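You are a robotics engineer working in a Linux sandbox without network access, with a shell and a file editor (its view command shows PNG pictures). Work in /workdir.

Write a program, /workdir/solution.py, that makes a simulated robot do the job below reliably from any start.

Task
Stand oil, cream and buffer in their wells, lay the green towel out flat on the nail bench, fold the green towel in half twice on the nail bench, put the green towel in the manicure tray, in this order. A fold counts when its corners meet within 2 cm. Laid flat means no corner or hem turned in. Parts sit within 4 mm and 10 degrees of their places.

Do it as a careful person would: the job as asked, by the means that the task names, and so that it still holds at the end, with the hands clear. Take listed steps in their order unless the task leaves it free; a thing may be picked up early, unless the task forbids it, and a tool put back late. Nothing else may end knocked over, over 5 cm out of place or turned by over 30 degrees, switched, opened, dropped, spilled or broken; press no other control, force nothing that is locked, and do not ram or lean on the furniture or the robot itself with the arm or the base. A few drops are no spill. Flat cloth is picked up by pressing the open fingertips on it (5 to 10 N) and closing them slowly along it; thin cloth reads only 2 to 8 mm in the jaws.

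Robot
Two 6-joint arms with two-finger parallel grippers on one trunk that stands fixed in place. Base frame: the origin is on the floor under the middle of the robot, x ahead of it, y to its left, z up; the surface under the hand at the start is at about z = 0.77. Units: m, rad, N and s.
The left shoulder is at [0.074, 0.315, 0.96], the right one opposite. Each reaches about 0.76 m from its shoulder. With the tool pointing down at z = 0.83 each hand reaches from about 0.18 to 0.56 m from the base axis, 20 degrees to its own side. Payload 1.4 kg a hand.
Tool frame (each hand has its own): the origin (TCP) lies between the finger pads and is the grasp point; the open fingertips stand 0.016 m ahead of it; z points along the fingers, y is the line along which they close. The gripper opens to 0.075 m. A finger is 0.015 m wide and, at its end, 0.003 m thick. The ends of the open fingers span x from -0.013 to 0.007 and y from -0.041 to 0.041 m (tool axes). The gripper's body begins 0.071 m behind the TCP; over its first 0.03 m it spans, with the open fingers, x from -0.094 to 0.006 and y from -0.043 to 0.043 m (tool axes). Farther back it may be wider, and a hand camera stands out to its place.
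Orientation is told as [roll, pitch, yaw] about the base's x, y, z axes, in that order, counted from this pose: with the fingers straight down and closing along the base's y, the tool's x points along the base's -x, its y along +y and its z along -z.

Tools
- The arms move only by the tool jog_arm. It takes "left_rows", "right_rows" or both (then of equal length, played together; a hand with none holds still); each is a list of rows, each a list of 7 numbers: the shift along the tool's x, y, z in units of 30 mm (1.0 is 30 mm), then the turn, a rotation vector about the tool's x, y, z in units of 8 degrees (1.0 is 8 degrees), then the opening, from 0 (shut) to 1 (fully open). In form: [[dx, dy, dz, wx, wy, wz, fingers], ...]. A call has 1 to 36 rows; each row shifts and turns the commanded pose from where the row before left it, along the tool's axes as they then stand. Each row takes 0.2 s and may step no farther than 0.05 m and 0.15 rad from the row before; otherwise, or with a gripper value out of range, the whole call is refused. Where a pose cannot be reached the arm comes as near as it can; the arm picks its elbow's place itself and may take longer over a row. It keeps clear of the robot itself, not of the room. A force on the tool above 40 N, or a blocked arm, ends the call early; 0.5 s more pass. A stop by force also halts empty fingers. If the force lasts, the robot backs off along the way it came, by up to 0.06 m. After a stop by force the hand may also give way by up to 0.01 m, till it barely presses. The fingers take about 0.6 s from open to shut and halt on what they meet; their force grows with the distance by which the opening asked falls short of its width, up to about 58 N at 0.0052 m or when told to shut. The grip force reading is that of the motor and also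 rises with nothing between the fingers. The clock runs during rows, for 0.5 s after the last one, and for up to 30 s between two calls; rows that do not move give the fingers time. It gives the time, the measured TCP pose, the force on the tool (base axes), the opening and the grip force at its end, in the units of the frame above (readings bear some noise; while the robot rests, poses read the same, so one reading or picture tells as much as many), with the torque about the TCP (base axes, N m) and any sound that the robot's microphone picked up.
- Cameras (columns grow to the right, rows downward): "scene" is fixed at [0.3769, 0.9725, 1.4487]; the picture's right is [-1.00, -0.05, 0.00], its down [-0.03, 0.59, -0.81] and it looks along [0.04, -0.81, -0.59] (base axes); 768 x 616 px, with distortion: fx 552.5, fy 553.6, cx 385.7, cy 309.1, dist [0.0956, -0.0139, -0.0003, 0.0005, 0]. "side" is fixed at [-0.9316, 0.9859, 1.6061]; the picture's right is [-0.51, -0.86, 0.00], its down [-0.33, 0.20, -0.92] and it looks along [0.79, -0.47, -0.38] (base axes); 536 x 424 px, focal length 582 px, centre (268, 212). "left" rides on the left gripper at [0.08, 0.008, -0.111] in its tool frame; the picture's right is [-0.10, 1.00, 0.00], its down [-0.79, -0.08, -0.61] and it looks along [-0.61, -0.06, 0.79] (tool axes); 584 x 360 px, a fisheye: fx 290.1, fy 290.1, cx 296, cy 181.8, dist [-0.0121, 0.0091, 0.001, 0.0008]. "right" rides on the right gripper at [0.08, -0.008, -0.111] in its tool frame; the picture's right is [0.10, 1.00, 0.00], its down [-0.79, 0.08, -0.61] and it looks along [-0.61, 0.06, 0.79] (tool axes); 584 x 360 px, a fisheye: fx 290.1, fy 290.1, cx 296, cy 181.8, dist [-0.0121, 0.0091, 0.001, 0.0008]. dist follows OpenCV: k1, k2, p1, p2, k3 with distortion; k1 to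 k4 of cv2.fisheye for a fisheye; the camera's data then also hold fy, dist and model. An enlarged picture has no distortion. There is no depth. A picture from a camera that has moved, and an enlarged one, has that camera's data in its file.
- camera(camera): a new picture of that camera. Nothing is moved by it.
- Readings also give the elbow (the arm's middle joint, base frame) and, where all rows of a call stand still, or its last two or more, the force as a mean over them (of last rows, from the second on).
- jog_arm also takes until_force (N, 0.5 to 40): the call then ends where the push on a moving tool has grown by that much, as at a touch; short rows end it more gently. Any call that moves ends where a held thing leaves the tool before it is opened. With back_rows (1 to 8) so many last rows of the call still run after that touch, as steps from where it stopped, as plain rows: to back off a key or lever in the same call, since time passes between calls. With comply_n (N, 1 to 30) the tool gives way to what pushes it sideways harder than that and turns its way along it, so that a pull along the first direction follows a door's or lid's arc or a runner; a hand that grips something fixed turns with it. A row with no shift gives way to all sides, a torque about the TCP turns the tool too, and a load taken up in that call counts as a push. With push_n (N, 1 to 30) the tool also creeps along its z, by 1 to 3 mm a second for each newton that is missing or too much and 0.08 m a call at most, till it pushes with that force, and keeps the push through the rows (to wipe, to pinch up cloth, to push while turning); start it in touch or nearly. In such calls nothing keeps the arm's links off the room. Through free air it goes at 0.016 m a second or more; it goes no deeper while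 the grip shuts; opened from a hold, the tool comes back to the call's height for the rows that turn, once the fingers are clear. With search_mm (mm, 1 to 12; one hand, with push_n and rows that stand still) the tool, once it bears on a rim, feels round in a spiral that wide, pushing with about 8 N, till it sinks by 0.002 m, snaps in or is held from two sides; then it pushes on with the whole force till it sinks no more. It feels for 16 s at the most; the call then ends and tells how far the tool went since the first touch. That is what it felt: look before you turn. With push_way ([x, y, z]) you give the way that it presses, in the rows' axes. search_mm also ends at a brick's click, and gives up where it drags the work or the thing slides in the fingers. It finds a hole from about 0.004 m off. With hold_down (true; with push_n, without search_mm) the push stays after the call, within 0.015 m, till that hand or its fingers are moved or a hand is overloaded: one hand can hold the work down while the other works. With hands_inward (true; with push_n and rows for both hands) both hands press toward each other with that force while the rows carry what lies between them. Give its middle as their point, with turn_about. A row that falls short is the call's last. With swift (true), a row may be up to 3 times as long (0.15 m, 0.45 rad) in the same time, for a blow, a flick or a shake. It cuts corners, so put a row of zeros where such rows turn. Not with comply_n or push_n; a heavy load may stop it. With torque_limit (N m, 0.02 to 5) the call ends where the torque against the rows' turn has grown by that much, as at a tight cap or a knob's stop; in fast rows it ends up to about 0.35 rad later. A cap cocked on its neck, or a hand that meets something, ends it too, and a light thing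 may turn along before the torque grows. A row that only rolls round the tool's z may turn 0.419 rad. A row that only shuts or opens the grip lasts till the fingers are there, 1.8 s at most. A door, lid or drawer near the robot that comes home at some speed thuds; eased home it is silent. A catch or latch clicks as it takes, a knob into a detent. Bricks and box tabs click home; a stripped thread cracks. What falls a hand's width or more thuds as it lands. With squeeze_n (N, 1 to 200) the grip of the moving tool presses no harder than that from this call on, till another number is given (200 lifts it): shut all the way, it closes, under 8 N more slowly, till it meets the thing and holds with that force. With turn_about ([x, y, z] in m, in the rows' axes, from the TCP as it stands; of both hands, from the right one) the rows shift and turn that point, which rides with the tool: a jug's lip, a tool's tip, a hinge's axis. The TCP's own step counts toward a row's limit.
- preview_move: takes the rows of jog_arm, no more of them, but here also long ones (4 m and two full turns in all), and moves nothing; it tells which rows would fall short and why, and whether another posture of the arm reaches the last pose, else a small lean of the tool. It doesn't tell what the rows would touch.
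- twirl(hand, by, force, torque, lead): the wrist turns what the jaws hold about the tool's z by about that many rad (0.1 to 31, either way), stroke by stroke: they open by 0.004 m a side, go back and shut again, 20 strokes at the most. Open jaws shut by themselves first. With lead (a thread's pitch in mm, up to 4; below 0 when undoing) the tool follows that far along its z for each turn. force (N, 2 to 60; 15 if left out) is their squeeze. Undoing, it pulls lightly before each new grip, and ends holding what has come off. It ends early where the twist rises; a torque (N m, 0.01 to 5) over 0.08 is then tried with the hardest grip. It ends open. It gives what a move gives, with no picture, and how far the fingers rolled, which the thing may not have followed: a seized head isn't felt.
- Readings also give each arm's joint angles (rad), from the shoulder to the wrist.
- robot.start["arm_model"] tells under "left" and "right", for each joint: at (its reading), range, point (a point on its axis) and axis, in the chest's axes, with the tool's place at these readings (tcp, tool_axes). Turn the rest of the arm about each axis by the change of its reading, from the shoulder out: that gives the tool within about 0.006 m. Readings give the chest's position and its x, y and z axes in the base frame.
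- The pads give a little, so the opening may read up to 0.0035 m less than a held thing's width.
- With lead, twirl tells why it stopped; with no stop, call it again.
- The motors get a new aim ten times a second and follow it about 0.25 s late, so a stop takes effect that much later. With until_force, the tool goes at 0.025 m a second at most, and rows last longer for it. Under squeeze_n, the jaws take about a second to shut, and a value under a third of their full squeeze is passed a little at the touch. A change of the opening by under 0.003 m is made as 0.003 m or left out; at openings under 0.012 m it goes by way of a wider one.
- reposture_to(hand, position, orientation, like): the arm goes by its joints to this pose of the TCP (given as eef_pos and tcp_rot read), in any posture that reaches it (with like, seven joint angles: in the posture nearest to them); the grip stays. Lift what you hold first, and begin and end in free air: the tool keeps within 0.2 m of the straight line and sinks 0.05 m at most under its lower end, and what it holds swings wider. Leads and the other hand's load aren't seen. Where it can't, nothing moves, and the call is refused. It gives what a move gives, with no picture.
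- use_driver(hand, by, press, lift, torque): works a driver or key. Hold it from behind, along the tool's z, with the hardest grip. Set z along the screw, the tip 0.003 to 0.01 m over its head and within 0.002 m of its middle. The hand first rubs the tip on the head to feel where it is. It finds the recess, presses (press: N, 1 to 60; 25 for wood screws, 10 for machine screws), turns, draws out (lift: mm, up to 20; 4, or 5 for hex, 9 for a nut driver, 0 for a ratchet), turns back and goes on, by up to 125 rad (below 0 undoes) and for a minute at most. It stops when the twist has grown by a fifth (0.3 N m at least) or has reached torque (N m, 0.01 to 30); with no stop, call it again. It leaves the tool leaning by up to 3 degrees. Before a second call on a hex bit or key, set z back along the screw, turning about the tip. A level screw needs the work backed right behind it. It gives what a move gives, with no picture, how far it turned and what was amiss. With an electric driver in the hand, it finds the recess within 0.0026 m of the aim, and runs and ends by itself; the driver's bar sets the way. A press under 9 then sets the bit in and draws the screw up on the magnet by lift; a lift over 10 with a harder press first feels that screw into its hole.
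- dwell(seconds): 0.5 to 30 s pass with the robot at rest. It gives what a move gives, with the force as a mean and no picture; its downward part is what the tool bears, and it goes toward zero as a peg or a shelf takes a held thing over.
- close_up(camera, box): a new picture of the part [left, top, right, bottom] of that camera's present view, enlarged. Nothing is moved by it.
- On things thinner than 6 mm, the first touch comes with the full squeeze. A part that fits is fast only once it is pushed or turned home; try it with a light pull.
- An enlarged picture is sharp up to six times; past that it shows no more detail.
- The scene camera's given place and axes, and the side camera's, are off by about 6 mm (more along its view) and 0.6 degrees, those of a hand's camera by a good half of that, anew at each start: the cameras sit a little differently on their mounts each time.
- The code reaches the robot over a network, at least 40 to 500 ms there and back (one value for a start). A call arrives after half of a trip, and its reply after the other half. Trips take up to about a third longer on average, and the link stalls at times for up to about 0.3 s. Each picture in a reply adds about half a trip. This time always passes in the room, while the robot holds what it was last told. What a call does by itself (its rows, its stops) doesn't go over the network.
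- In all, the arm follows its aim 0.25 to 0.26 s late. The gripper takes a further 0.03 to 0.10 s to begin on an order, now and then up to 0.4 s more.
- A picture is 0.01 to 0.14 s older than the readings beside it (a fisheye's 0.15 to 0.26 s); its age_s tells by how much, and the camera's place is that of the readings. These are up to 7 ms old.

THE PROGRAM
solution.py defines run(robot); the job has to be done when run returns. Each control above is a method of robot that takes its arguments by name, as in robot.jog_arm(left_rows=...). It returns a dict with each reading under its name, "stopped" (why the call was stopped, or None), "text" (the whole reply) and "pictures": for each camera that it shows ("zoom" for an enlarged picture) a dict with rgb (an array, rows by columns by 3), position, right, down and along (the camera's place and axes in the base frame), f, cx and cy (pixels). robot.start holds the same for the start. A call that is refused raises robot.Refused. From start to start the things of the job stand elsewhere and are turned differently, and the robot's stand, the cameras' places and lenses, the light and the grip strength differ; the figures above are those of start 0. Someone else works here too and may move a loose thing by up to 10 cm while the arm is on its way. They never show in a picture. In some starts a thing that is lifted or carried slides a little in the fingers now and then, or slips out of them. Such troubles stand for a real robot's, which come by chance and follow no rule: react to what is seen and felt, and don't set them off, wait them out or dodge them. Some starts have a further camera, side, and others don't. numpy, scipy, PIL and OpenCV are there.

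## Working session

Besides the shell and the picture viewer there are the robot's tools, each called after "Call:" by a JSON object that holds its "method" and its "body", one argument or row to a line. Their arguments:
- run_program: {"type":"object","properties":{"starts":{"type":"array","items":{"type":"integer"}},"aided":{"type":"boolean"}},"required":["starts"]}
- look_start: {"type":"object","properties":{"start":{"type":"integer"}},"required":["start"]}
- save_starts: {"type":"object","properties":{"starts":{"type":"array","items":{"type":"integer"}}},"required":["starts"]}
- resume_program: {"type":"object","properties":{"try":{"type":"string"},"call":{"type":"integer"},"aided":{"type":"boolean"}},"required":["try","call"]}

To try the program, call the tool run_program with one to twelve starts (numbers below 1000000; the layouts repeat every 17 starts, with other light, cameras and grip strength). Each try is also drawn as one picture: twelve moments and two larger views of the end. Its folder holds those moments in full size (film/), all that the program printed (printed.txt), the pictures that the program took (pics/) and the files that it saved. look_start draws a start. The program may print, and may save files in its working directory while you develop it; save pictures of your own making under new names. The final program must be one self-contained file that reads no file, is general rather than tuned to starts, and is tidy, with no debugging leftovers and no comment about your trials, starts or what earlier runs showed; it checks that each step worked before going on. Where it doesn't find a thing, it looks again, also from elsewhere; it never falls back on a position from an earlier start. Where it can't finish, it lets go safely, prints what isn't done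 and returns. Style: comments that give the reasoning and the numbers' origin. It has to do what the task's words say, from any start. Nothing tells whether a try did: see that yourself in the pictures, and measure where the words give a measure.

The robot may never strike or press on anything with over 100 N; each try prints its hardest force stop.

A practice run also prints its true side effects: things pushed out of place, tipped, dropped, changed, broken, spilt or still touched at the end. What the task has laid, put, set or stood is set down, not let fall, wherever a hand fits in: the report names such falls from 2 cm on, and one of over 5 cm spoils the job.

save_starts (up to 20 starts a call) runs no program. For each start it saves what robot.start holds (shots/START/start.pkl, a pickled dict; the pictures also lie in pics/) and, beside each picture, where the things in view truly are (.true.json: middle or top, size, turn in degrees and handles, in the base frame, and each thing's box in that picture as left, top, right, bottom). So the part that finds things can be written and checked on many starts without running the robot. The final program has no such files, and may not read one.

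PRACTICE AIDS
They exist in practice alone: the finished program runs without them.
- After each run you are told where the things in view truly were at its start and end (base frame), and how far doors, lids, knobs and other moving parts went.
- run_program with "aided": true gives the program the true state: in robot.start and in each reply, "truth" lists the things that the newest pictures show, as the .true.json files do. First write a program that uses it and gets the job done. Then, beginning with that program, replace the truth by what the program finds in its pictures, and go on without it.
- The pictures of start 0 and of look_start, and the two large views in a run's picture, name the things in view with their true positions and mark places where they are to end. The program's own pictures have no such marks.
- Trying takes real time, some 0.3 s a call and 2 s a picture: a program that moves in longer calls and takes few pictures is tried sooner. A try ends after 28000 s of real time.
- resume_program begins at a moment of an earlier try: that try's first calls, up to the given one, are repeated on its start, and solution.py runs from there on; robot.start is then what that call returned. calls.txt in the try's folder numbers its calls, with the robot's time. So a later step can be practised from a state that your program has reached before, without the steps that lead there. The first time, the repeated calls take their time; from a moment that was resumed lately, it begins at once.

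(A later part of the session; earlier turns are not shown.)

View /workdir/v/a.png

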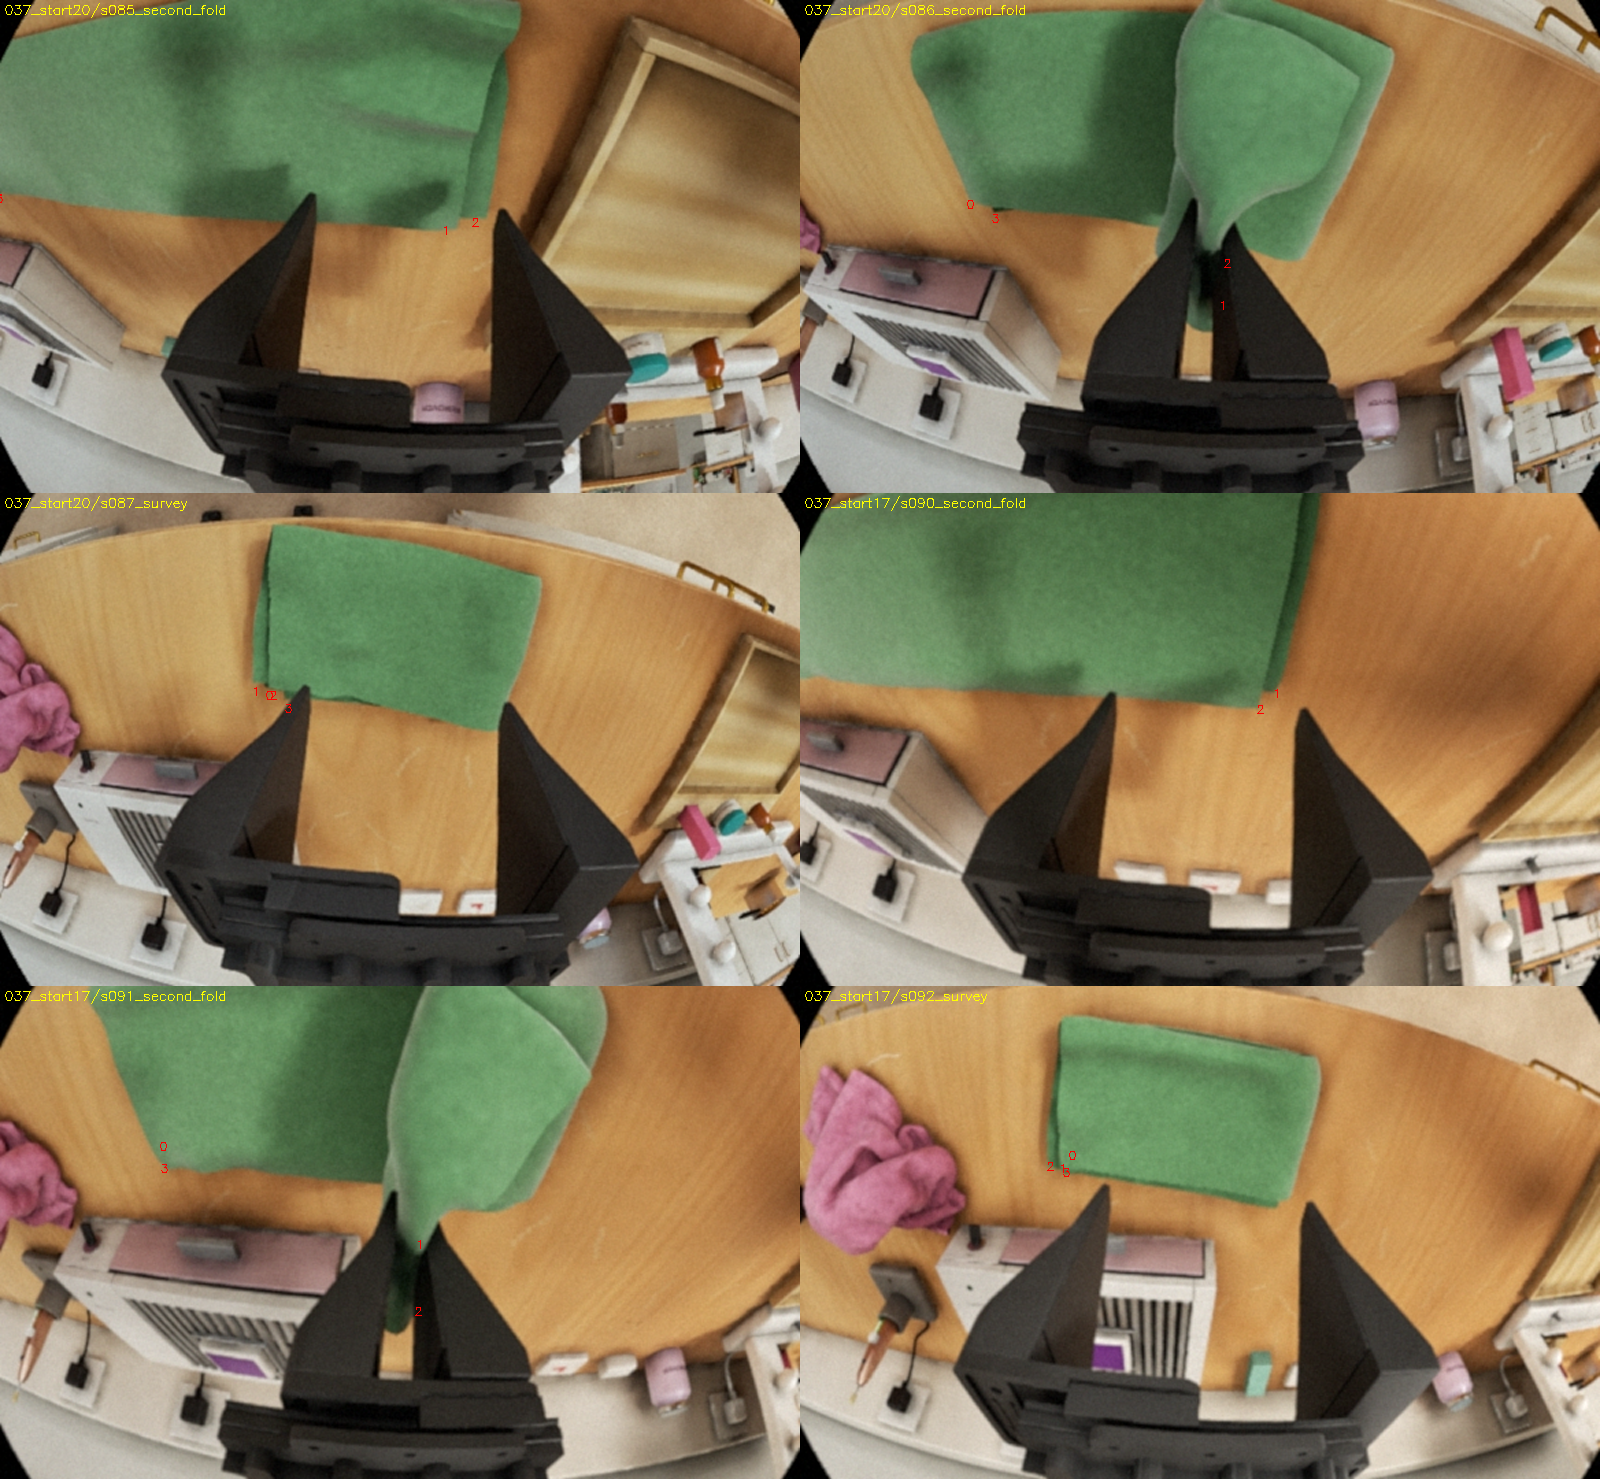

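```bash
cd /workdir; for f in runs/037_start{17,20,32,31} runs/036_start* runs/03[02345]_start12 runs/02[0-9]_start12; do if grep -q -E 'centre (left|right)' $f/log.txt 2>/dev/null; then echo == $f; grep -B6 -A11 'centre left' $f/log.txt | grep -E 'flat\?|inspect|press|shut|took|hangs|down|folded once|strip' | sed -E 's/np.float64//g; s/array//g; s/ +/ /g' | cut -c1-250 | head -${N:-22}; fi; done 2>&1 | head -150
```

```text
== runs/037_start17
 651.0 3113 #342 down [([391.6, 211. , 782.6]), ([ 385.7, -138.6, 775.8])] [[375, -167, 3], [372, 243, 8], [613, 248, 3], [611, -168, 5]] open 0.89 top 0.801
 660.7 3158 #350 inspect [[345, -163, 3], [341, 244, 9], [613, 248, 3], [612, -168, 5]] open 0.99 top 0.785
 660.7 3158 #350 flat? [402.9 248.3 412. 265.3] [ 9.7 6.9 21.7 11.1] area 1.009
 674.9 3206 #358 press left [ 2.9 -0.3 -1.4] [1.7 0.3 8.1] lean 0 yaw -72 open 48
 674.9 3206 #358 press right [ 0.6 -1.3 -5.7] [-0.8 0.9 7.6] lean 0 yaw -253 open 48
 683.8 3266 #359 shut left [ 5.7 0. -1.5] 3.6 
 683.8 3266 #359 shut right [ 4.4 -1.1 -6.4] 3.8 
 685.4 3278 #360 took [('left', (3.6)), ('right', (3.8))] [[365, -162, 3], [368, 247, 10], [598, 242, 3], [593, -169, 4]] open 0.87 top 0.806
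 689.6 3310 #361 hangs [(3.6), (3.6)] [([528.5, 28.8, 935.6]), ([ 528.6, -309.8, 936. ])] [21, 3] [[518, -342, 58], [513, 67, 45], [544, 65, 53], [525, -348, 57]] open 0.12 top 0.960
 693.2 3337 #362 down [([346.3, 30.5, 779.6]), ([ 342.1, -306.1, 780.8])] [[445, -340, 3], [456, 76, 3], [464, 69, 7], [461, -345, 6]] open 0.48 top 0.801
 700.8 3376 #367 folded once [425.5 147.7] fill 0.88 pairs 03:[-16, 5, -3] 12:[-9, 8, -4] [[445, -340, 3], [463, 74, 3], [472, 66, 7], [461, -345, 6]] open 0.50 top 0.790
== runs/037_start20
 479.6 2086 #256 down [([439.1, 54.1, 776.9]), ([ 444.3, -294.7, 781.8])] [[665, -331, 4], [670, 87, 3], [432, 88, 3], [433, -323, 3]] open 0.88 top 0.801
 488.5 2130 #264 inspect [[665, -330, 3], [664, 88, 3], [390, 83, 3], [393, -323, 3]] open 1.00 top 0.777
 488.5 2130 #264 flat? [404.3 265.6 411.7 269.5] [ 7.6 7.1 21.5 15.8] area 1.031
 501.5 2178 #272 press left [ 7.2 -1.6 7.1] [ 0.5 -0.6 5.2] lean 19 yaw -73 open 48
 501.5 2178 #272 press right [-0.7 0.4 -2. ] [ 0.2 -0.1 7.2] lean 0 yaw -253 open 48
 519.9 2283 #273 shut left [12.9 -5.3 6.6] 3.8 
 519.9 2283 #273 shut right [ 7.6 0.2 -2.3] 4.3 
 530.9 2330 #282 flat? [408.1 219. 403.2 231.9] [14.4 31.4 15.8 23.9] area 0.930
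 535.0 2347 #288 inspect [[650, -335, 3], [653, 80, 3], [421, 91, 3], [421, -324, 3]] open 0.89 top 0.803
 562.5 2503 #300 down [([436.5, 51.5, 779.1]), ([ 444.8, -295. , 777.5])] [[668, -329, 3], [666, 87, 3], [425, 85, 3], [435, -326, 3]] open 0.93 top 0.796
 571.4 2543 #308 inspect [[670, -327, 3], [658, 90, 3], [383, 80, 3], [399, -325, 3]] open 1.00 top 0.782
 571.4 2543 #308 flat? [404.2 261.8 409.1 270.2] [ 6.1 10.5 23.6 11.7] area 1.028
 584.4 2586 #316 press left [ 3.7 -0.3 6.4] [-3.6 1.6 5.5] lean 17 yaw -71 open 48
 584.4 2586 #316 press right [ 1.9 -1.2 -1.5] [ 0.8 -0.1 6.3] lean 0 yaw -252 open 48
 595.2 2647 #317 shut left [ 9. -4.4 6.3] 3.9 
 595.2 2647 #317 shut right [11.4 -1.7 -2.1] 3.9 
 596.5 2658 #318 took [('left', (3.9)), ('right', (3.9))] [[657, -334, 3], [642, 81, 3], [425, 87, 3], [436, -328, 3]] open 0.85 top 0.818
 599.6 2678 #319 hangs [(3.8), (3.9)] [([574.2, 31.2, 920.1]), ([ 575.9, -306.2, 930.9])] [27, 9] [[582, -352, 63], [597, 59, 42], [586, 76, 31], [568, -335, 49]] open 0.16 top 0.949
 603.1 2698 #320 down [([399.9, 28.4, 787.1]), ([ 394.2, -307.7, 781.4])] [[494, -355, 4], [506, 61, 8], [501, 77, 3], [505, -337, 8]] open 0.46 top 0.801
 610.1 2728 #325 folded once [429.8 144.8] fill 0.88 pairs 03:[-13, -19, -3] 12:[4, -16, 5] [[496, -354, 5], [506, 61, 8], [502, 77, 3], [508, -335, 8]] open 0.51 top 0.793
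== runs/037_start32
 658.4 3028 #283 down [([346.7, 45.3, 778.7]), ([ 339.3, -299.5, 780.2])] [[564, -340, 3], [575, 78, 3], [333, 79, 3], [328, -333, 3]] open 0.91 top 0.798
 669.5 3068 #291 inspect [[564, -340, 3], [575, 78, 3], [298, 77, 3], [297, -329, 3]] open 0.98 top 0.783
 669.5 3068 #291 flat? [405. 257.3 414.8 266.3] [ 8.6 7.7 20.3 11.9] area 1.035
 686.5 3120 #299 press left [ 3. -0.4 0.9] [ 2.9 -0.9 5.2] lean 1 yaw -74 open 48
 686.5 3120 #299 press right [-0.2 -1.4 -1. ] [-2.1 0.3 12. ] lean 1 yaw -254 open 48
 690.1 3149 #300 shut left [ 3.4 -0.5 0.3] 4.0 
 690.1 3149 #300 shut right [ 4.2 -3. -1.6] 4.0 
 691.9 3167 #301 took [('left', (4.0)), ('right', (4.0))] [[551, -343, 3], [551, 73, 3], [323, 86, 3], [326, -331, 5]] open 0.87 top 0.812
 695.0 3193 #302 hangs [(4.0), (4.0)] [([484. , 31.4, 931.9]), ([ 482.6, -310. , 932. ])] [14, 0] [[518, -345, 67], [501, 61, 61], [458, 73, 54], [459, -335, 53]] open 0.17 top 0.952
 698.8 3226 #303 down [([296.2, 32.4, 780. ]), ([ 294.5, -309.9, 784.4])] [[396, -355, 5], [403, 62, 8], [398, 78, 3], [394, -337, 3]] open 0.45 top 0.801
 712.0 3295 #308 folded once [429.5 147.4] fill 0.90 pairs 03:[2, -18, 2] 12:[4, -16, 5] [[397, -355, 5], [409, 60, 8], [405, 76, 3], [395, -337, 3]] open 0.50 top 0.795
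== runs/037_start31
 648.5 3214 #317 down [([398.5, 109.4, 779.1]), ([ 396.7, -233.8, 779.1])] [[616, -273, 5], [624, 143, 3], [385, 148, 3], [387, -264, 3]] open 0.91 top 0.802
 658.1 3259 #325 inspect [[617, -271, 5], [617, 144, 3], [343, 144, 3], [343, -258, 3]] open 0.98 top 0.781
 658.1 3259 #325 flat? [399.4 261.1 409.3 271.8] [ 5.1 13.5 22.9 12.3] area 1.016
 672.9 3311 #333 press left [ 3.2 -1.9 6.9] [ 4.8 -2.8 8.7] lean 1 yaw -72 open 48
 672.9 3311 #333 press right [ 1.6 -1.4 -6.2] [-0.1 0.9 7.6] lean 1 yaw -253 open 48
 676.2 3334 #334 shut left [ 2.9 -2. 6.6] 4.4 
 676.2 3334 #334 shut right [ 4.2 -3. -6.4] 4.2 
 677.8 3351 #335 took [('left', (4.2)), ('right', (4.2))] [[599, -273, 5], [592, 138, 3], [367, 150, 3], [370, -267, 3]] open 0.87 top 0.812
 681.5 3381 #336 hangs [(4.2), (4.2)] [([535.4, 29.1, 934.3]), ([ 535.2, -310.4, 934.8])] [25, 6] [[533, -349, 54], [542, 60, 57], [512, 72, 44], [526, -328, 52]] open 0.16 top 0.957
 685.1 3408 #337 down [([354.3, 33.2, 783.7]), ([ 350.6, -307.9, 781. ])] [[464, -341, 9], [456, 70, 9], [462, 81, 3], [450, -333, 3]] open 0.48 top 0.803
 697.9 3475 #342 folded once [427.4 147.5] fill 0.89 pairs 03:[12, -9, 5] 12:[-6, -10, 6] [[462, -342, 8], [469, 66, 9], [475, 76, 3], [450, -333, 3]] open 0.51 top 0.791
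== runs/030_start12
 313.1 45 #140 press left [-1.1 0.6 -0.6] [-0.1 0. 8.2] lean 0 yaw -90 open 48
 313.1 45 #140 press right [ 2.5 1.5 -2.4] [5.2 1.5 6.2] lean 1 yaw -270 open 48
 315.9 55 #141 shut left [ 0.8 1.1 -1. ] 3.9 
 315.9 55 #141 shut right [ 2.3 1.3 -2.8] 4.2 
 317.4 71 #142 took [('left', (3.9)), ('right', (4.2))] [[380, 241, 3], [387, -171, 3], [616, -167, 3], [615, 246, 3]] open 0.89 top 0.807
 321.6 110 #143 hangs [(3.9), (3.9)] [([582.5, 49.6, 937.1]), ([ 578.9, -285.5, 921.7])] [28, 18] [[569, 80, 46], [549, -315, 35], [557, -315, 42], [576, 81, 50]] open 0.13 top 0.952
 325.1 143 #144 down [([398. , 60.1, 783. ]), ([ 395.9, -282. , 784.5])] [[512, 92, 3], [509, -319, 3], [518, -316, 6], [522, 95, 5]] open 0.50 top 0.803
== runs/032_start12
 314.1 63 #141 press left [1.8 0.3 0.2] [-0.5 1.1 6.3] lean 1 yaw -89 open 48
 314.1 63 #141 press right [ 1.6 1.4 -2.8] [2.6 1.6 6.5] lean 1 yaw -269 open 48
 318.8 97 #142 shut left [ 1.8 1.7 -0.3] 3.6 
 318.8 97 #142 shut right [ 1.3 1.2 -3.2] 4.2 
 320.4 115 #143 took [('left', (3.6)), ('right', (4.2))] [[381, 240, 3], [383, -171, 3], [615, -167, 3], [615, 246, 3]] open 0.89 top 0.808
 325.1 162 #144 hangs [(3.6), (3.9)] [([547.7, 54.2, 925.3]), ([ 549.2, -284.1, 918.6])] [47, 47] [[539, 83, 34], [545, -316, 29], [552, -314, 33], [546, 85, 38]] open 0.13 top 0.939
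 328.9 201 #145 down [([403.5, 50.8, 787.9]), ([ 403.9, -284.5, 788.3])] [[512, 90, 3], [516, -320, 3], [528, -319, 5], [524, 93, 4]] open 0.49 top 0.807
== runs/033_start12
 314.3 55 #141 press left [ 1.8 -2.5 -0.4] [ 0.9 -0.6 7. ] lean 1 yaw -89 open 48
 314.3 55 #141 press right [ 2.1 -0.6 -2.4] [ 0.2 -0.4 6.6] lean 1 yaw -270 open 48
 318.6 79 #142 shut left [ 1.5 -1.8 -0.9] 3.9 
 318.6 79 #142 shut right [ 1.8 -0.6 -3.3] 4.2 
 320.2 95 #143 took [('left', (3.9)), ('right', (4.2))] [[380, 239, 3], [382, -171, 3], [614, -167, 3], [614, 246, 3]] open 0.89 top 0.809
 324.3 131 #144 hangs [(3.9), (3.9)] [([578.6, 52.6, 931.9]), ([ 578.4, -285.6, 922.7])] [34, 32] [[572, 85, 40], [549, -316, 37], [557, -315, 42], [578, 88, 45]] open 0.13 top 0.948
 328.1 163 #145 down [([399.6, 55.4, 783. ]), ([ 398.4, -282.2, 783.6])] [[515, 93, 3], [515, -319, 3], [524, -316, 6], [523, 97, 6]] open 0.50 top 0.801
== runs/034_start12
 314.1 66 #141 press left [1.3 0.7 0.1] [-1.1 -0.4 6.3] lean 0 yaw -89 open 48
 314.1 66 #141 press right [ 1.7 -0.4 -2.9] [2.6 1.2 6.3] lean 0 yaw -270 open 48
 318.8 95 #142 shut left [ 2.5 0.6 -0.7] 3.6 
 318.8 95 #142 shut right [ 2.3 -1.6 -3.7] 3.9 
 320.4 110 #143 took [('left', (3.6)), ('right', (3.9))] [[381, 239, 3], [386, -171, 3], [615, -167, 3], [615, 246, 3]] open 0.89 top 0.807
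 324.7 150 #144 hangs [(3.6), (3.6)] [([579.6, 11.2, 930.9]), ([ 579.1, -325.4, 928.6])] [34, 19] [[574, 42, 38], [566, -362, 42], [573, -360, 46], [580, 44, 42]] open 0.12 top 0.949
 328.2 182 #145 down [([401.3, 16.5, 784.4]), ([ 394.9, -324.7, 781.9])] [[513, 50, 3], [507, -361, 3], [520, -361, 4], [525, 53, 3]] open 0.50 top 0.801
== runs/035_start12
 314.8 77 #141 press left [-0.5 0.5 -0.4] [-1.9 1.6 8.1] lean 0 yaw -72 open 48
 314.8 77 #141 press right [ 1.7 1.1 -2.7] [0.4 0.3 6.2] lean 0 yaw -252 open 48
 318.1 104 #142 shut left [ 2. 1.9 -1. ] 4.2 
 318.1 104 #142 shut right [ 3.2 1.1 -3.2] 5.0 
 319.7 119 #143 took [('left', (4.2)), ('right', (4.8))] [[380, 243, 3], [386, -168, 3], [612, -172, 3], [613, 242, 3]] open 0.88 top 0.807
 324.1 142 #144 hangs [(4.2), (4.2)] [([577.9, 13. , 933.1]), ([ 580.4, -324.4, 932.9])] [34, 10] [[576, 53, 44], [568, -357, 48], [571, -362, 53], [586, 37, 53]] open 0.13 top 0.952
 327.8 168 #145 down [([398.7, 17.5, 782. ]), ([ 400.3, -320.6, 781.6])] [[506, 61, 3], [512, -355, 3], [518, -357, 7], [520, 53, 3]] open 0.48 top 0.801
== runs/020_start12
 314.3 59 #141 press left [ 0.3 0.2 -0.7] [ 0.5 -0.7 9.1] lean 0 yaw -89 open 48
 314.3 59 #141 press right [ 2.1 -0.8 -2.4] [0.2 1. 5.9] lean 1 yaw -270 open 48
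 322.7 111 #143 shut left [ 1.1 0.3 -1. ] 4.5 
 322.7 116 #144 shut right [ 1.6 -0.7 -3.1] 5.9 
 324.9 127 #145 took [('left', (4.5)), ('right', (5.6))] [[380, 240, 3], [383, -171, 3], [614, -167, 3], [615, 246, 3]] open 0.89 top 0.808
 328.5 165 #148 hangs [(4.5), (5.6)] [([312.4, 197. , 908.6]), ([ 316.2, -142.6, 909.2])] [[296, 230, 19], [305, -180, 23], [311, -176, 24], [303, 230, 20]] open 0.11 top 0.929 
 332.9 194 #150 down [([486.6, 198.8, 786.5]), ([ 492.5, -137.9, 788.6])] [[378, 230, 12], [392, -181, 12], [398, -180, 6], [381, 232, 6]] open 0.47 top 0.809 
 341.7 235 #155 inspect [415.5 157.2] short 23.8 area 0.521 [[380, 231, 12], [391, -180, 12], [397, -180, 6], [383, 232, 6]] open 0.49 top 0.806
 354.3 270 #161 press left [0.1 0.3 4.2] [ 0.2 -0.5 7.9] lean 11 yaw 1 open 60
 359.0 310 #163 shut left [ 3.5 -3. 4.1] 8.7 
 360.9 323 #164 took [('left', (7.8))] [[378, 202, 12], [400, -162, 12], [405, -162, 6], [382, 207, 9]] open 0.43 top 0.821
 364.4 352 #166 hangs 7.8 [438. 160.9 967. ] [[357, 158, 25], [402, 123, 5], [405, 130, 3], [376, 162, 3]] open 0.09 top 0.992 
 368.8 389 #168 down [447. -67. 791.6] [[354, 104, 11], [410, 90, 2], [400, 121, 3], [373, 124, 9]] open 0.27 top 0.819 
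 374.9 421 #172 inspect [221.4 163.3] short 15.4 area 0.288 [[354, 107, 11], [409, 90, 2], [401, 121, 3], [373, 126, 9]] open 0.29 top 0.801
 386.6 450 #177 press left [ 2.5 -1.4 11.8] [ 1.8 -1.2 6. ] lean 1 yaw -88 open 60
 396.3 522 #179 shut left [ 4.7 -2.2 11. ] 8.1 
 398.0 530 #180 took [('left', (8.1))] [[366, 76, 19], [411, 91, 2], [400, 120, 3], [379, 107, 22]] open 0.24 top 0.826
== runs/021_start12
 315.4 43 #142 press left [ 1.3 1.1 -0.3] [-0.8 0. 7.5] lean 1 yaw -89 open 48
 315.4 43 #142 press right [ 0.4 -0.6 -3.3] [3.4 1.6 8.9] lean 0 yaw -270 open 48
 323.6 75 #144 shut left [ 2.2 2.2 -0.9] 5.3 
 323.6 78 #145 shut right [ 0.8 -1.4 -3.7] 5.3 
 325.8 84 #146 took [('left', (5.3)), ('right', (5.0))] [[379, 241, 3], [382, -171, 3], [614, -167, 3], [615, 246, 3]] open 0.89 top 0.808
 328.8 108 #149 hangs [(5.0), (5.0)] [([563.1, 201.2, 904.1]), ([ 566.1, -137.3, 901.7])] [[559, 235, 12], [567, -171, 12], [573, -169, 14], [565, 236, 14]] open 0.12 top 0.920 
 332.6 128 #151 down [([399.7, 198.5, 785.6]), ([ 401.6, -141.2, 784.8])] [[513, 236, 3], [519, -178, 3], [527, -175, 7], [521, 238, 7]] open 0.50 top 0.803 
 341.2 155 #156 inspect [420. 146.8] short 11.1 area 0.531 [[513, 236, 3], [519, -178, 3], [527, -175, 7], [521, 238, 7]] open 0.52 top 0.795
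 354.9 185 #163 press left [ 1.9 -0.7 4.6] [ 2. -1.7 6.7] lean 12 yaw 1 open 60
 358.3 212 #165 shut left [ 5.6 -4.5 5.3] 8.7 
 359.9 224 #166 took [('left', (7.6))] [[505, 213, 3], [522, -150, 3], [529, -145, 4], [509, 209, 7]] open 0.43 top 0.825
 363.5 249 #168 hangs 7.6 [441. 160.3 961.5] [[499, 162, 4], [509, 155, 4], [529, 160, 27], [491, 184, 10]] open 0.09 top 0.982 
 367.9 285 #170 down [448.8 -68.8 794.2] [[488, 129, 7], [497, 126, 3], [536, 81, 9], [485, 124, 14]] open 0.28 top 0.818 
 374.0 316 #174 inspect [223.5 180. ] short 33.0 area 0.300 [[488, 134, 7], [497, 131, 3], [537, 86, 9], [485, 130, 14]] open 0.30 top 0.800
== runs/022_start12
 314.3 58 #141 press left [-1.4 1.3 -0.8] [ 2.1 -0.7 9.7] lean 0 yaw -89 open 48
 314.3 58 #141 press right [ 2.1 -0.1 -2.9] [2.7 0.7 7.2] lean 1 yaw -270 open 48
 322.5 104 #142 shut left [ 1.9 2.6 -1.2] 4.5 
 322.5 104 #142 shut right [ 1.8 -0.4 -3.3] 4.8 
 324.0 119 #143 took [('left', (4.5)), ('right', (4.8))] [[380, 241, 3], [382, -170, 3], [615, -167, 3], [614, 246, 3]] open 0.89 top 0.806
 327.0 139 #144 hangs [(4.5), (4.5)] [([565.2, 200.6, 905.4]), ([ 565.9, -137.1, 901.1])] [[558, 234, 14], [567, -171, 11], [572, -170, 13], [564, 234, 16]] open 0.12 top 0.921 
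 330.1 161 #145 down [([401.8, 197.8, 785. ]), ([ 400.3, -142. , 784.9])] [[514, 234, 3], [518, -179, 3], [525, -177, 7], [523, 234, 7]] open 0.49 top 0.803 
 350.9 214 #156 press left [ 1.8 -0.6 4.9] [-0.5 1. 8. ] lean 20 yaw 0 open 52
 360.7 269 #158 shut left [ 7.4 -5.9 5.1] 8.4 
 362.6 279 #159 took [('left', (8.1))] [[508, 217, 3], [512, -169, 3], [519, -168, 7], [517, 218, 7]] open 0.47 top 0.822
 367.7 313 #161 hangs 8.1 [439.4 255.6 999.3] [[472, 272, 29], [474, 257, 24], [497, 248, 40], [473, 284, 35]] open 0.09 top 1.017 
 372.6 337 #163 down [443.6 -7.9 789.2] [[469, 196, 8], [471, 193, 3], [497, 155, 7], [475, 198, 12]] open 0.27 top 0.809 
 398.9 447 #171 press left [ 2.2 -0.2 3.3] [-1.5 -1.2 11.1] lean 12 yaw -80 open 55
 402.1 481 #173 shut left [25.9 2.7 9.5] 8.7 
 404.0 494 #174 took [('left', (8.1))] [[464, 193, 8], [466, 190, 3], [493, 151, 6], [470, 194, 12]] open 0.23 top 0.833
 406.5 527 #177 hangs 8.1 [437.8 81.5 913. ] [[411, 131, 20], [407, 125, 11], [449, 126, 8], [429, 141, 24]] open 0.13 top 0.946 
== runs/023_start12
 521.7 705 #268 press left [-0.7 0.6 -0.7] [-1.8 -0.2 8.5] lean 0 yaw -90 open 48
 521.7 705 #268 press right [ 0.4 -0.1 -3.2] [1.7 1.5 7.4] lean 0 yaw -270 open 48
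```

```bash
cd /workdir; ls runs/037_start32 | grep -v -E '^s[0-9]{3}_|^g[0-9]{3}_' | tr '\n' ' '; echo; ls runs/037_start32/film | head -30 | tr '\n' ' '; echo; tail -5 runs/037_start32/calls.txt | cut -c1-300; cat runs/037_start32/printed.txt | head; ls runs/037_start32/pics | tail -5; grep -rl 'own_corners' runs/037_start32 --include=*.json --include=*.txt | head
```

```text
calls.txt ck_flat0.pkl ck_packet.pkl ck_stood.pkl film film.png log.txt pics printed.txt solution.py 
00_0s.png 01_44s.png 02_74s.png 03_114s.png 04_167s.png 05_213s.png 06_300s.png 07_375s.png 08_521s.png 09_719s.png 10_803s.png 11_901s.png 
370 882.4 s jog_arm
371 884.1 s jog_arm
372 891.5 s jog_arm
373 893.2 s jog_arm
374 900.6 s jog_arm
Stopped: the towel cannot be taken up
Not done: the towel put in the tray
412_right.png
414_zoom.json
414_zoom.png
416_left.json
416_left.png
```

```bash
cd /workdir; cat src/g_bench.py; sed -n 1,60p src/e_tray.py; cat fake.py; python3 lg.py 037 17,20,32,31,44 'checkpoint|inspect|LOST|lays' | cut -c1-130
```

```text
class Bench:
    """The free stretch of bench to the right of the tray.

    A place on it is given as u from the front edge, v to the left of its middle and h above it.
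    """

    def __init__(self, views, tray):
        plan = Plan(tray.p[:2] - [0.3, 0.9], tray.p[:2] + [0.3, 0.1], 0.002)
        xs, ys = plan.xy[:, 0, 0], plan.xy[0, :, 1]
        self.tray_side = tray_side = tray.box(0)[:, 1].min()
        beside = (ys < tray_side - 0.02) & (ys > tray_side - 0.3)
        # The bench is a warmer colour than the floor and all that stands on it. Each camera has its own cast,
        # so warmth is counted in units of what that camera sees beside the tray.
        maps = []
        for view in views:
            r, _, b = np.moveaxis(blurred(view.rgb, 1.0), -1, 0)
            warmth = plan.draw(view, np.where(view.hidden(), np.float32("nan"), (r - b) / (r + b + 20)), BENCH_Z, np.nan)
            patch = warmth[abs(xs - tray.p[0] - 0.03) < 0.13][:, beside]
            if np.isfinite(patch).mean() > 0.1:
                maps.append(warmth / np.nanmedian(patch))
        maps = np.array(maps)
        rise = np.nansum(np.clip(maps[:, 3:] - maps[:, :-3], -0.3, 0.3)[:, :, beside], axis=(0, 2))
        self.edge = xs[np.argmax(rise * (xs[3:] < tray.p[0] - 0.1))] + 1.5 * plan.step
        # A tall thing hides bench from some cameras only, so a spot is bare if any of them sees it bare.
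        bare = np.nan_to_num(maps).max(0) > 0.72
        taken = lambda near, far: bare[(xs > self.edge + near) & (xs < self.edge + far)].mean(0) < 0.4
        right = ys[taken(0.26, 0.32) & (ys < tray_side - 0.1)].max(initial=ys[0])
        self.middle = min((right + tray_side) / 2, right + 0.24)
        # The blurriest picture sets each border, about 1 cm inside the mirror's foot.
        self.mirror_end = ys[taken(0.335, 0.385) & (ys > self.middle)].min(initial=ys[-1]) - 0.02
        # The dust extractor is 75 mm high, and its knob reaches to 0.22 m from the edge.
        self.extractor = Solid([self.edge + 0.33, right - 0.15], BENCH_Z + 0.075, (0.11, 0.153))

    def place(self, u, v, h=0.0):
        return np.array([self.edge + u, self.middle + v, BENCH_Z + h])

# ----------------------------------------------------------------------------------------------- tray

class Tray:
    """The manicure tray: its place, and the edges of its top face, measured in enlarged pictures.

    Its own x runs along the row of wells, its y from the open part to the wells; z = 0 is the top face.
    """

    TOP, FLOOR = BENCH_Z + 0.022, BENCH_Z + 0.006
    DEPTH = TOP - FLOOR
    HALF = np.array([0.136, 0.138])
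    MIRROR = 0.158      # so far beyond the tray's middle the room is free of the mirror behind it
    OPEN_MIDDLE, OPEN_HALF = np.array([0.0, -0.030]), np.array([0.130, 0.102])
    WELLS = {"oil": (-0.085, 0.105), "cream": (0.0, 0.105), "buffer": (0.085, 0.105)}
    WELL_HALF = {"oil": 0.0157, "cream": 0.0237, "buffer": 0.0132}

    def __init__(self, xy, yaw):
        self.p, self.yaw = at(xy, self.TOP), yaw
        self.R = rot_z(yaw)

    def to_base(self, own):
        own = np.asarray(own, float)
        return self.p + (at(own, 0) if own.shape == (2,) else own) @ self.R.T

    def to_own(self, xy):
        return (np.asarray(xy)[..., :2] - self.p[:2]) @ self.R[:2, :2]

    def box(self, margin, height=0.0):
        return self.to_base([[sx * (self.HALF[0] + margin), sy * (self.HALF[1] + margin), z]
                             for sx in (-1, 1) for sy in (-1, 1) for z in (0, height)])

    def well(self, name):
        return at(self.to_base(self.WELLS[name]), self.FLOOR)

    def level(self, xy):
        """The height at which a thing would stand at these places: NaN on the rims, where nothing can."""
        own = self.to_own(xy)
        block = (abs(own[:, 0]) < self.HALF[0]) & (abs(own[:, 1] - 0.105) < 0.025)
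        return np.select([np.all(abs(own - self.OPEN_MIDDLE) < self.OPEN_HALF - 0.008, 1), block,
                          np.any(abs(own) > self.HALF + 0.008, 1)], [self.FLOOR, self.TOP, BENCH_Z], np.nan)

    def solids(self):
        """The three rims and the block with the wells."""
        (x, y), back = self.HALF, self.OPEN_MIDDLE[1] + self.OPEN_HALF[1]
        parts = [((x - 0.003, 0), (0.003, y)), ((0.003 - x, 0), (0.003, y)), ((0, 0.003 - y), (x, 0.003)),
                 ((0, (back + y) / 2), (x, (y - back) / 2))]
        return [Solid(self.to_base(middle), self.TOP, half, self.yaw) for middle, half in parts]

    @classmethod
    def edges(cls):
        """Points on the top face's edges, and at each the direction into the face."""
        points, inward = [], []

        def rectangle(middle, half, sign, step):
            for axis, end in itertools.product((0, 1), (-1, 1)):
                normal = np.eye(2)[axis] * end
                for s in np.arange(-half[1 - axis] + step, half[1 - axis] - step / 2, step):
                    points.append(np.asarray(middle) + normal * half[axis] + np.eye(2)[1 - axis] * s)
                    inward.append(sign * normal)
"""A stand-in robot for dry runs: ideal kinematics, no physics. Pictures show a fixed green polygon."""
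import sys, pickle, json, numpy as np, cv2, os
from scipy.spatial.transform import Rotation
import solution as S
GAP=[0.0045]
class Fake:
    class Refused(Exception): pass
    def __init__(s,i,poly=None):
        s.start=pickle.load(open(f'/workdir/shots/{i}/start.pkl','rb'))
        s.truth=json.load(open(f'/workdir/shots/{i}/pics/000_scene.true.json'))['things']; s.start['truth']=s.truth
        s.arms={n:S.Arm(n,s.start) for n in S.HANDS}; s.cmd={n:a.reading for n,a in s.arms.items()}
        s.pose=dict(s.cmd); s.gap={n:0.075 for n in S.HANDS}; s.t=0; s.poly=poly; s.rel={}; s.trace=[]
        for n in S.HANDS:
            v=S.View(s.start['pictures'][n]); p,R=s.cmd[n]; s.rel[n]=(R.T@(v.p-p),R.T@v.R)
    def reply(s,**k):
        r=dict(stopped=None,time=s.t,truth=s.truth,**k)
        for n,(p,R) in s.pose.items():
            ch=s.arms[n].chain; q=ch.solve(p,R); a=np.zeros(7); a[ch.USED]=(q-ch.zero)*ch.sign
            r.update({n+'_eef_pos':list(p),n+'_tcp_rot':list(Rotation.from_matrix(R@S.DOWN.T).as_euler('xyz')),n+'_joint angles':list(a),n+'_opening':s.gap[n],n+'_contact_force':[0,0,0],n+'_moment':[0,0,0]})
        return r
    def jog_arm(s,**k):
        for n in S.HANDS:
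            rows=k.get(n+'_rows')
            if not rows: continue
            assert len(rows)<=36
            ch=s.arms[n].chain; q=ch.solve(*s.pose[n])
            for r in rows:
                p,R=s.cmd[n]; assert np.linalg.norm(r[:3])*0.03<=0.05 and np.linalg.norm(r[3:6])*np.radians(8)<=0.15 and 0<=r[6]<=1,r
                s.cmd[n]=(p+R@np.array(r[:3])*0.03,R@S.rot_vec(np.radians(8)*np.array(r[3:6])))
                c=ch.solve(*s.cmd[n])-S.Arm.SAG; q=np.clip(q,c-S.Arm.PLAY,c+S.Arm.PLAY)
                p,R=ch.pose(q); p[2]+=max(0,0.773-(p+R@S.TIP)[2]); s.pose[n]=(p,R); s.gap[n]=max(GAP[0],r[6]*0.075); s.trace.append((n,p,R,s.gap[n]))
        s.t+=0.2*max(len(k.get(n+'_rows') or []) for n in S.HANDS)+0.7
        return s.reply()
    def dwell(s,seconds): s.t+=seconds; return s.reply()
    def shot(s,n):
        pic=dict(s.start['pictures'][n])
        if n!='scene':
            p,R=s.pose[n]; pic['position']=p+R@s.rel[n][0]; pic['right'],pic['down'],pic['along']=(R@s.rel[n][1]).T
        v=S.View(pic); im=np.empty_like(v.rgb); im[:]=(200,150,90)
        P=np.concatenate([np.linspace(a,b,30) for a,b in zip(s.poly,np.roll(s.poly,-1,0))]); 
        cv2.fillPoly(im,[(np.clip(v.project(np.c_[P,np.full(len(P),0.773)]),-3e3,3e3)*16).astype(np.int32)],(80,130,80),cv2.LINE_AA,4); pic['rgb']=im; return pic
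    def camera(s,camera): return dict(pictures={camera:s.shot(camera)},truth=s.truth)
    def close_up(s,camera,box): return dict(pictures={'zoom':s.shot(camera)},truth=s.truth)
def go(i,fn=None):
    d='/tmp/fk%d'%i; os.makedirs(d,exist_ok=True); os.chdir(d); os.system('rm -f '+d+'/*')
    f=Fake(i); b=[t for t in f.truth if t['name']=='nail bench'][0]['top']; tr=[t for t in f.truth if t['name']=='manicure tray'][0]
    e=b[0]-0.215; m=min((tr['centre'][1]-0.145+b[1]-0.26)/2,b[1]-0.02)
    f.poly=np.array([[e+0.02,m-0.2],[e+0.29,m-0.2],[e+0.29,m+0.2],[e+0.02,m+0.2]])
    S.keepview=lambda v,t:v; S.SNAP=False
    rig=S.RIG[0]=S.Rig(S.Rec(f)); tray=S.Tray(tr['centre'][:2],np.radians(tr['yaw'])); B=S.Bench.__new__(S.Bench); B.edge,B.middle,B.mirror_end,B.tray_side=e,m,b[1]+0.26,tray.box(0)[:,1].min()
    B.extractor=S.Solid([e+0.33,b[1]-0.41],0.845,(0.11,0.153))
    for a in rig.arms: a.fence=np.array([tray.p[0]+0.158,B.mirror_end])
    its=S.items()
    for it in its: it.foot,it.yaw=tray.well(it.name),tray.yaw
    hands=S.Hands(rig,B,[B.extractor]+tray.solids()+[it.solid() for it in its]); f.tray=tray; S.track_tray=lambda rig,tray:(rig.park(),(tray,None))[1]; S.checkpoint=lambda *a,**k:0; S.true=lambda *a:None
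    fn(f,hands)
    for nm,so in (('ext',hands.solids[:1]),('tray',hands.solids[1:5]),('items',hands.solids[5:])):
        cl=min((round(1000*S.clearance(S.hand_points(p,R,g),so)),n[0],np.round(p-B.place(0,0),2).tolist()) for n,p,R,g in f.trace[::2])
        if cl[0]<20: print(' ',nm,cl,end='')
    print('  time',round(f.t))
def step(name,fn,*a):
    try: return fn(*a)
    except S.Trouble as t:
        import traceback; print('  ',name,repr(t),[(f.name,f.lineno) for f in traceback.extract_tb(t.__traceback__)][1:])
def rect(x0,x1,y0,y1): return np.array([[x0,y0],[x1,y0],[x1,y1],[x0,y1]])
def spread(f,h):
    sp=S.Spreader(h); L,R=h.rig.arms; P=f.poly; B=h.bench; pl=lambda *uv: np.array([B.place(u,v)[:2] for u,v in uv])
    c=step('insp',sp.inspect); print('  flat',sp.is_flat(c),end=''); hem=sp.near_hem(c)
    for lay in (sp.lay_outward,sp.lay_inward):
        span=step('near',sp.take_hem,c,hem); step(lay.__name__,lay,span)
    print(' ',[l.split('hangs')[1].strip() for l in open('log.txt') if 'hangs' in l],end='')
    if EXP: return
    drag=sp.drag; lay=sp.join
    def d():
        r=drag(); g=R.tip()[:2]; f.poly=np.array([g+[-0.02,-0.02],g+[0.03,-0.02],g+[0.13,0.33],g+[0.07,0.42],g+[0.0,0.36]]); return r
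    def l(*a):
        lay(*a); f.poly=pl((0.3,0.2),(0.06,0.08),(0.3,-0.19))
    sp.drag=d; sp.join=l
    for k in range(3):
        f.poly=pl((0.05,0.05),(0.05,-0.1),(0.22,-0.12),(0.2,0.08)); c=sp.inspect(); step('corner',sp.take_corner,c); step('open',sp.open_out); h.put_down()
    step('corner',sp.take_corner,sp.inspect()); h.carry({R:[(B.place(0.1,0,0.4),None)]}); h.put_down()
def fold(f,h):
    GAP[0]=0.008
    fo=S.Folder(h,f.tray,h.solids[-3:]); c=step('insp',fo.see_flat); marks=[len(f.trace)]
    step('f1',fo.first_fold,c); marks.append(len(f.trace)); x,y=fo.home
    f.poly=rect(x-0.075,x+0.07,y-0.207,y+0.207); c=fo.see_strip(); step('f2',fo.second_fold,c); marks.append(len(f.trace))
    f.poly=rect(x-0.075,x+0.07,y-0.207,y-0.0); fo.packet=np.array([x,y-0.1]); c=fo.see_packet()
    step('tray',fo.into_tray,c); marks.append(len(f.trace))
    x,y=f.tray.to_base(f.tray.OPEN_MIDDLE)[:2]; f.poly=rect(x-0.07,x+0.07,y-0.135,y+0.07); c=step('see',fo.see_packet)
    if c: print(' in',fo.in_tray(c),end=''); step('again',fo.into_tray,c)
    print('  lean',[[round(np.degrees(fn([np.arccos(-R[2,2]) for n,p,R,g in f.trace[a:b] if g<0.01] or [0]))) for fn in (min,max)] for a,b in zip(marks,marks[1:])],[l.split('way in')[1].strip() for l in open('log.txt') if 'way in' in l],end='')
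EXP=int(os.environ.get('EXP',0))
if __name__=='__main__':
    for i in map(int,sys.argv[2:]): print('start',i,end=''); go(i,globals()[sys.argv[1]])
== 037_start17
172.9 #111 checkpoint stood
184.3 #117 inspect open 0.26 top 0.842
264.5 #156 inspect open 0.32 top 0.821
361.3 #204 inspect open 0.68 top 0.809
443.8 #244 inspect open 0.51 top 0.809
519.2 #282 inspect open 0.57 top 0.814
620.2 #329 inspect open 0.74 top 0.812
642.5 #340 lays i free True
660.7 #350 inspect open 0.99 top 0.785
660.7 #350 checkpoint flat0
739.6 #386 checkpoint packet
760.9 #395 LOST a pose is out of the left arm's reach
809.1 #412 LOST a pose is out of the left arm's reach
847.8 #429 LOST a pose is out of the left arm's reach
== 037_start20
192.1 #127 checkpoint stood
201.7 #133 inspect open 0.23 top 0.845
239.4 #148 LOST no corner trails within the left hand's reach
249.5 #157 inspect open 0.38 top 0.812
333.5 #197 inspect open 0.48 top 0.804
432.7 #244 inspect open 0.76 top 0.802
470.9 #254 lays i free True
488.5 #264 inspect open 1.00 top 0.777
488.5 #264 checkpoint flat0
519.9 #273 LOST a pose is out of the left arm's reach
530.9 #282 LOST the towel no longer lies flat
535.0 #288 inspect open 0.89 top 0.803
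554.0 #298 lays i free True
571.4 #308 inspect open 1.00 top 0.782
571.4 #308 checkpoint flat1
646.6 #344 checkpoint packet
667.0 #353 LOST a pose is out of the left arm's reach
705.2 #370 LOST a pose is out of the left arm's reach
747.9 #387 LOST a pose is out of the left arm's reach
== 037_start32
183.2 #91 checkpoint stood
193.3 #97 inspect open 0.27 top 0.840
315.2 #145 inspect open 0.50 top 0.825
408.3 #183 inspect open 0.58 top 0.838
536.5 #230 inspect open 0.93 top 0.793
565.4 #241 lays i free True
585.3 #251 inspect open 0.95 top 0.800
607.1 #261 lays io free False
626.9 #271 inspect open 0.82 top 0.790
649.7 #281 lays ioi free True
669.5 #291 inspect open 0.98 top 0.783
669.5 #291 checkpoint flat0
756.0 #327 checkpoint packet
779.7 #336 LOST a pose is out of the left arm's reach
824.0 #353 LOST a pose is out of the left arm's reach
882.4 #370 LOST a pose is out of the left arm's reach
== 037_start31
162.4 #95 checkpoint stood
172.7 #101 inspect open 0.25 top 0.850
281.8 #148 inspect open 0.33 top 0.811
319.2 #162 LOST no corner trails within the left hand's reach
330.1 #171 inspect open 0.34 top 0.822
416.6 #212 inspect open 0.51 top 0.817
500.3 #251 inspect open 0.52 top 0.813
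619.5 #305 inspect open 0.70 top 0.815
639.9 #315 lays i free True
658.1 #325 inspect open 0.98 top 0.781
658.1 #325 checkpoint flat0
736.9 #361 checkpoint packet
759.2 #370 LOST a pose is out of the left arm's reach
797.8 #387 LOST a pose is out of the left arm's reach
836.3 #403 LOST a pose is out of the left arm's reach
== 037_start44
271.1 #174 checkpoint stood
281.5 #180 inspect open 0.20 top 0.852
326.0 #196 LOST no corner trails within the left hand's reach
336.9 #205 inspect open 0.33 top 0.843
375.6 #219 LOST no corner trails within the left hand's reach
392.6 #230 LOST the towel is not in sight
406.8 #238 LOST the towel is not in sight
420.7 #246 LOST the towel is not in sight
435.0 #254 LOST the towel is not in sight
448.9 #262 LOST the towel is not in sight
463.2 #270 LOST the towel is not in sight
477.8 #278 LOST the towel is not in sight
491.7 #286 LOST the towel is not in sight
506.0 #294 LOST the towel is not in sight
520.2 #302 LOST the towel is not in sight
534.3 #310 LOST the towel is not in sight
548.3 #318 LOST the towel is not in sight
562.5 #326 LOST the towel is not in sight
576.6 #334 LOST the towel is not in sight
590.5 #342 LOST the towel is not in sight
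604.7 #350 LOST the towel is not in sight
618.5 #358 LOST the towel is not in sight
632.7 #366 LOST the towel is not in sight
647.0 #374 LOST the towel is not in sight
661.0 #382 LOST the towel is not in sight
675.3 #390 LOST the towel is not in sight
689.3 #398 LOST the towel is not in sight
```

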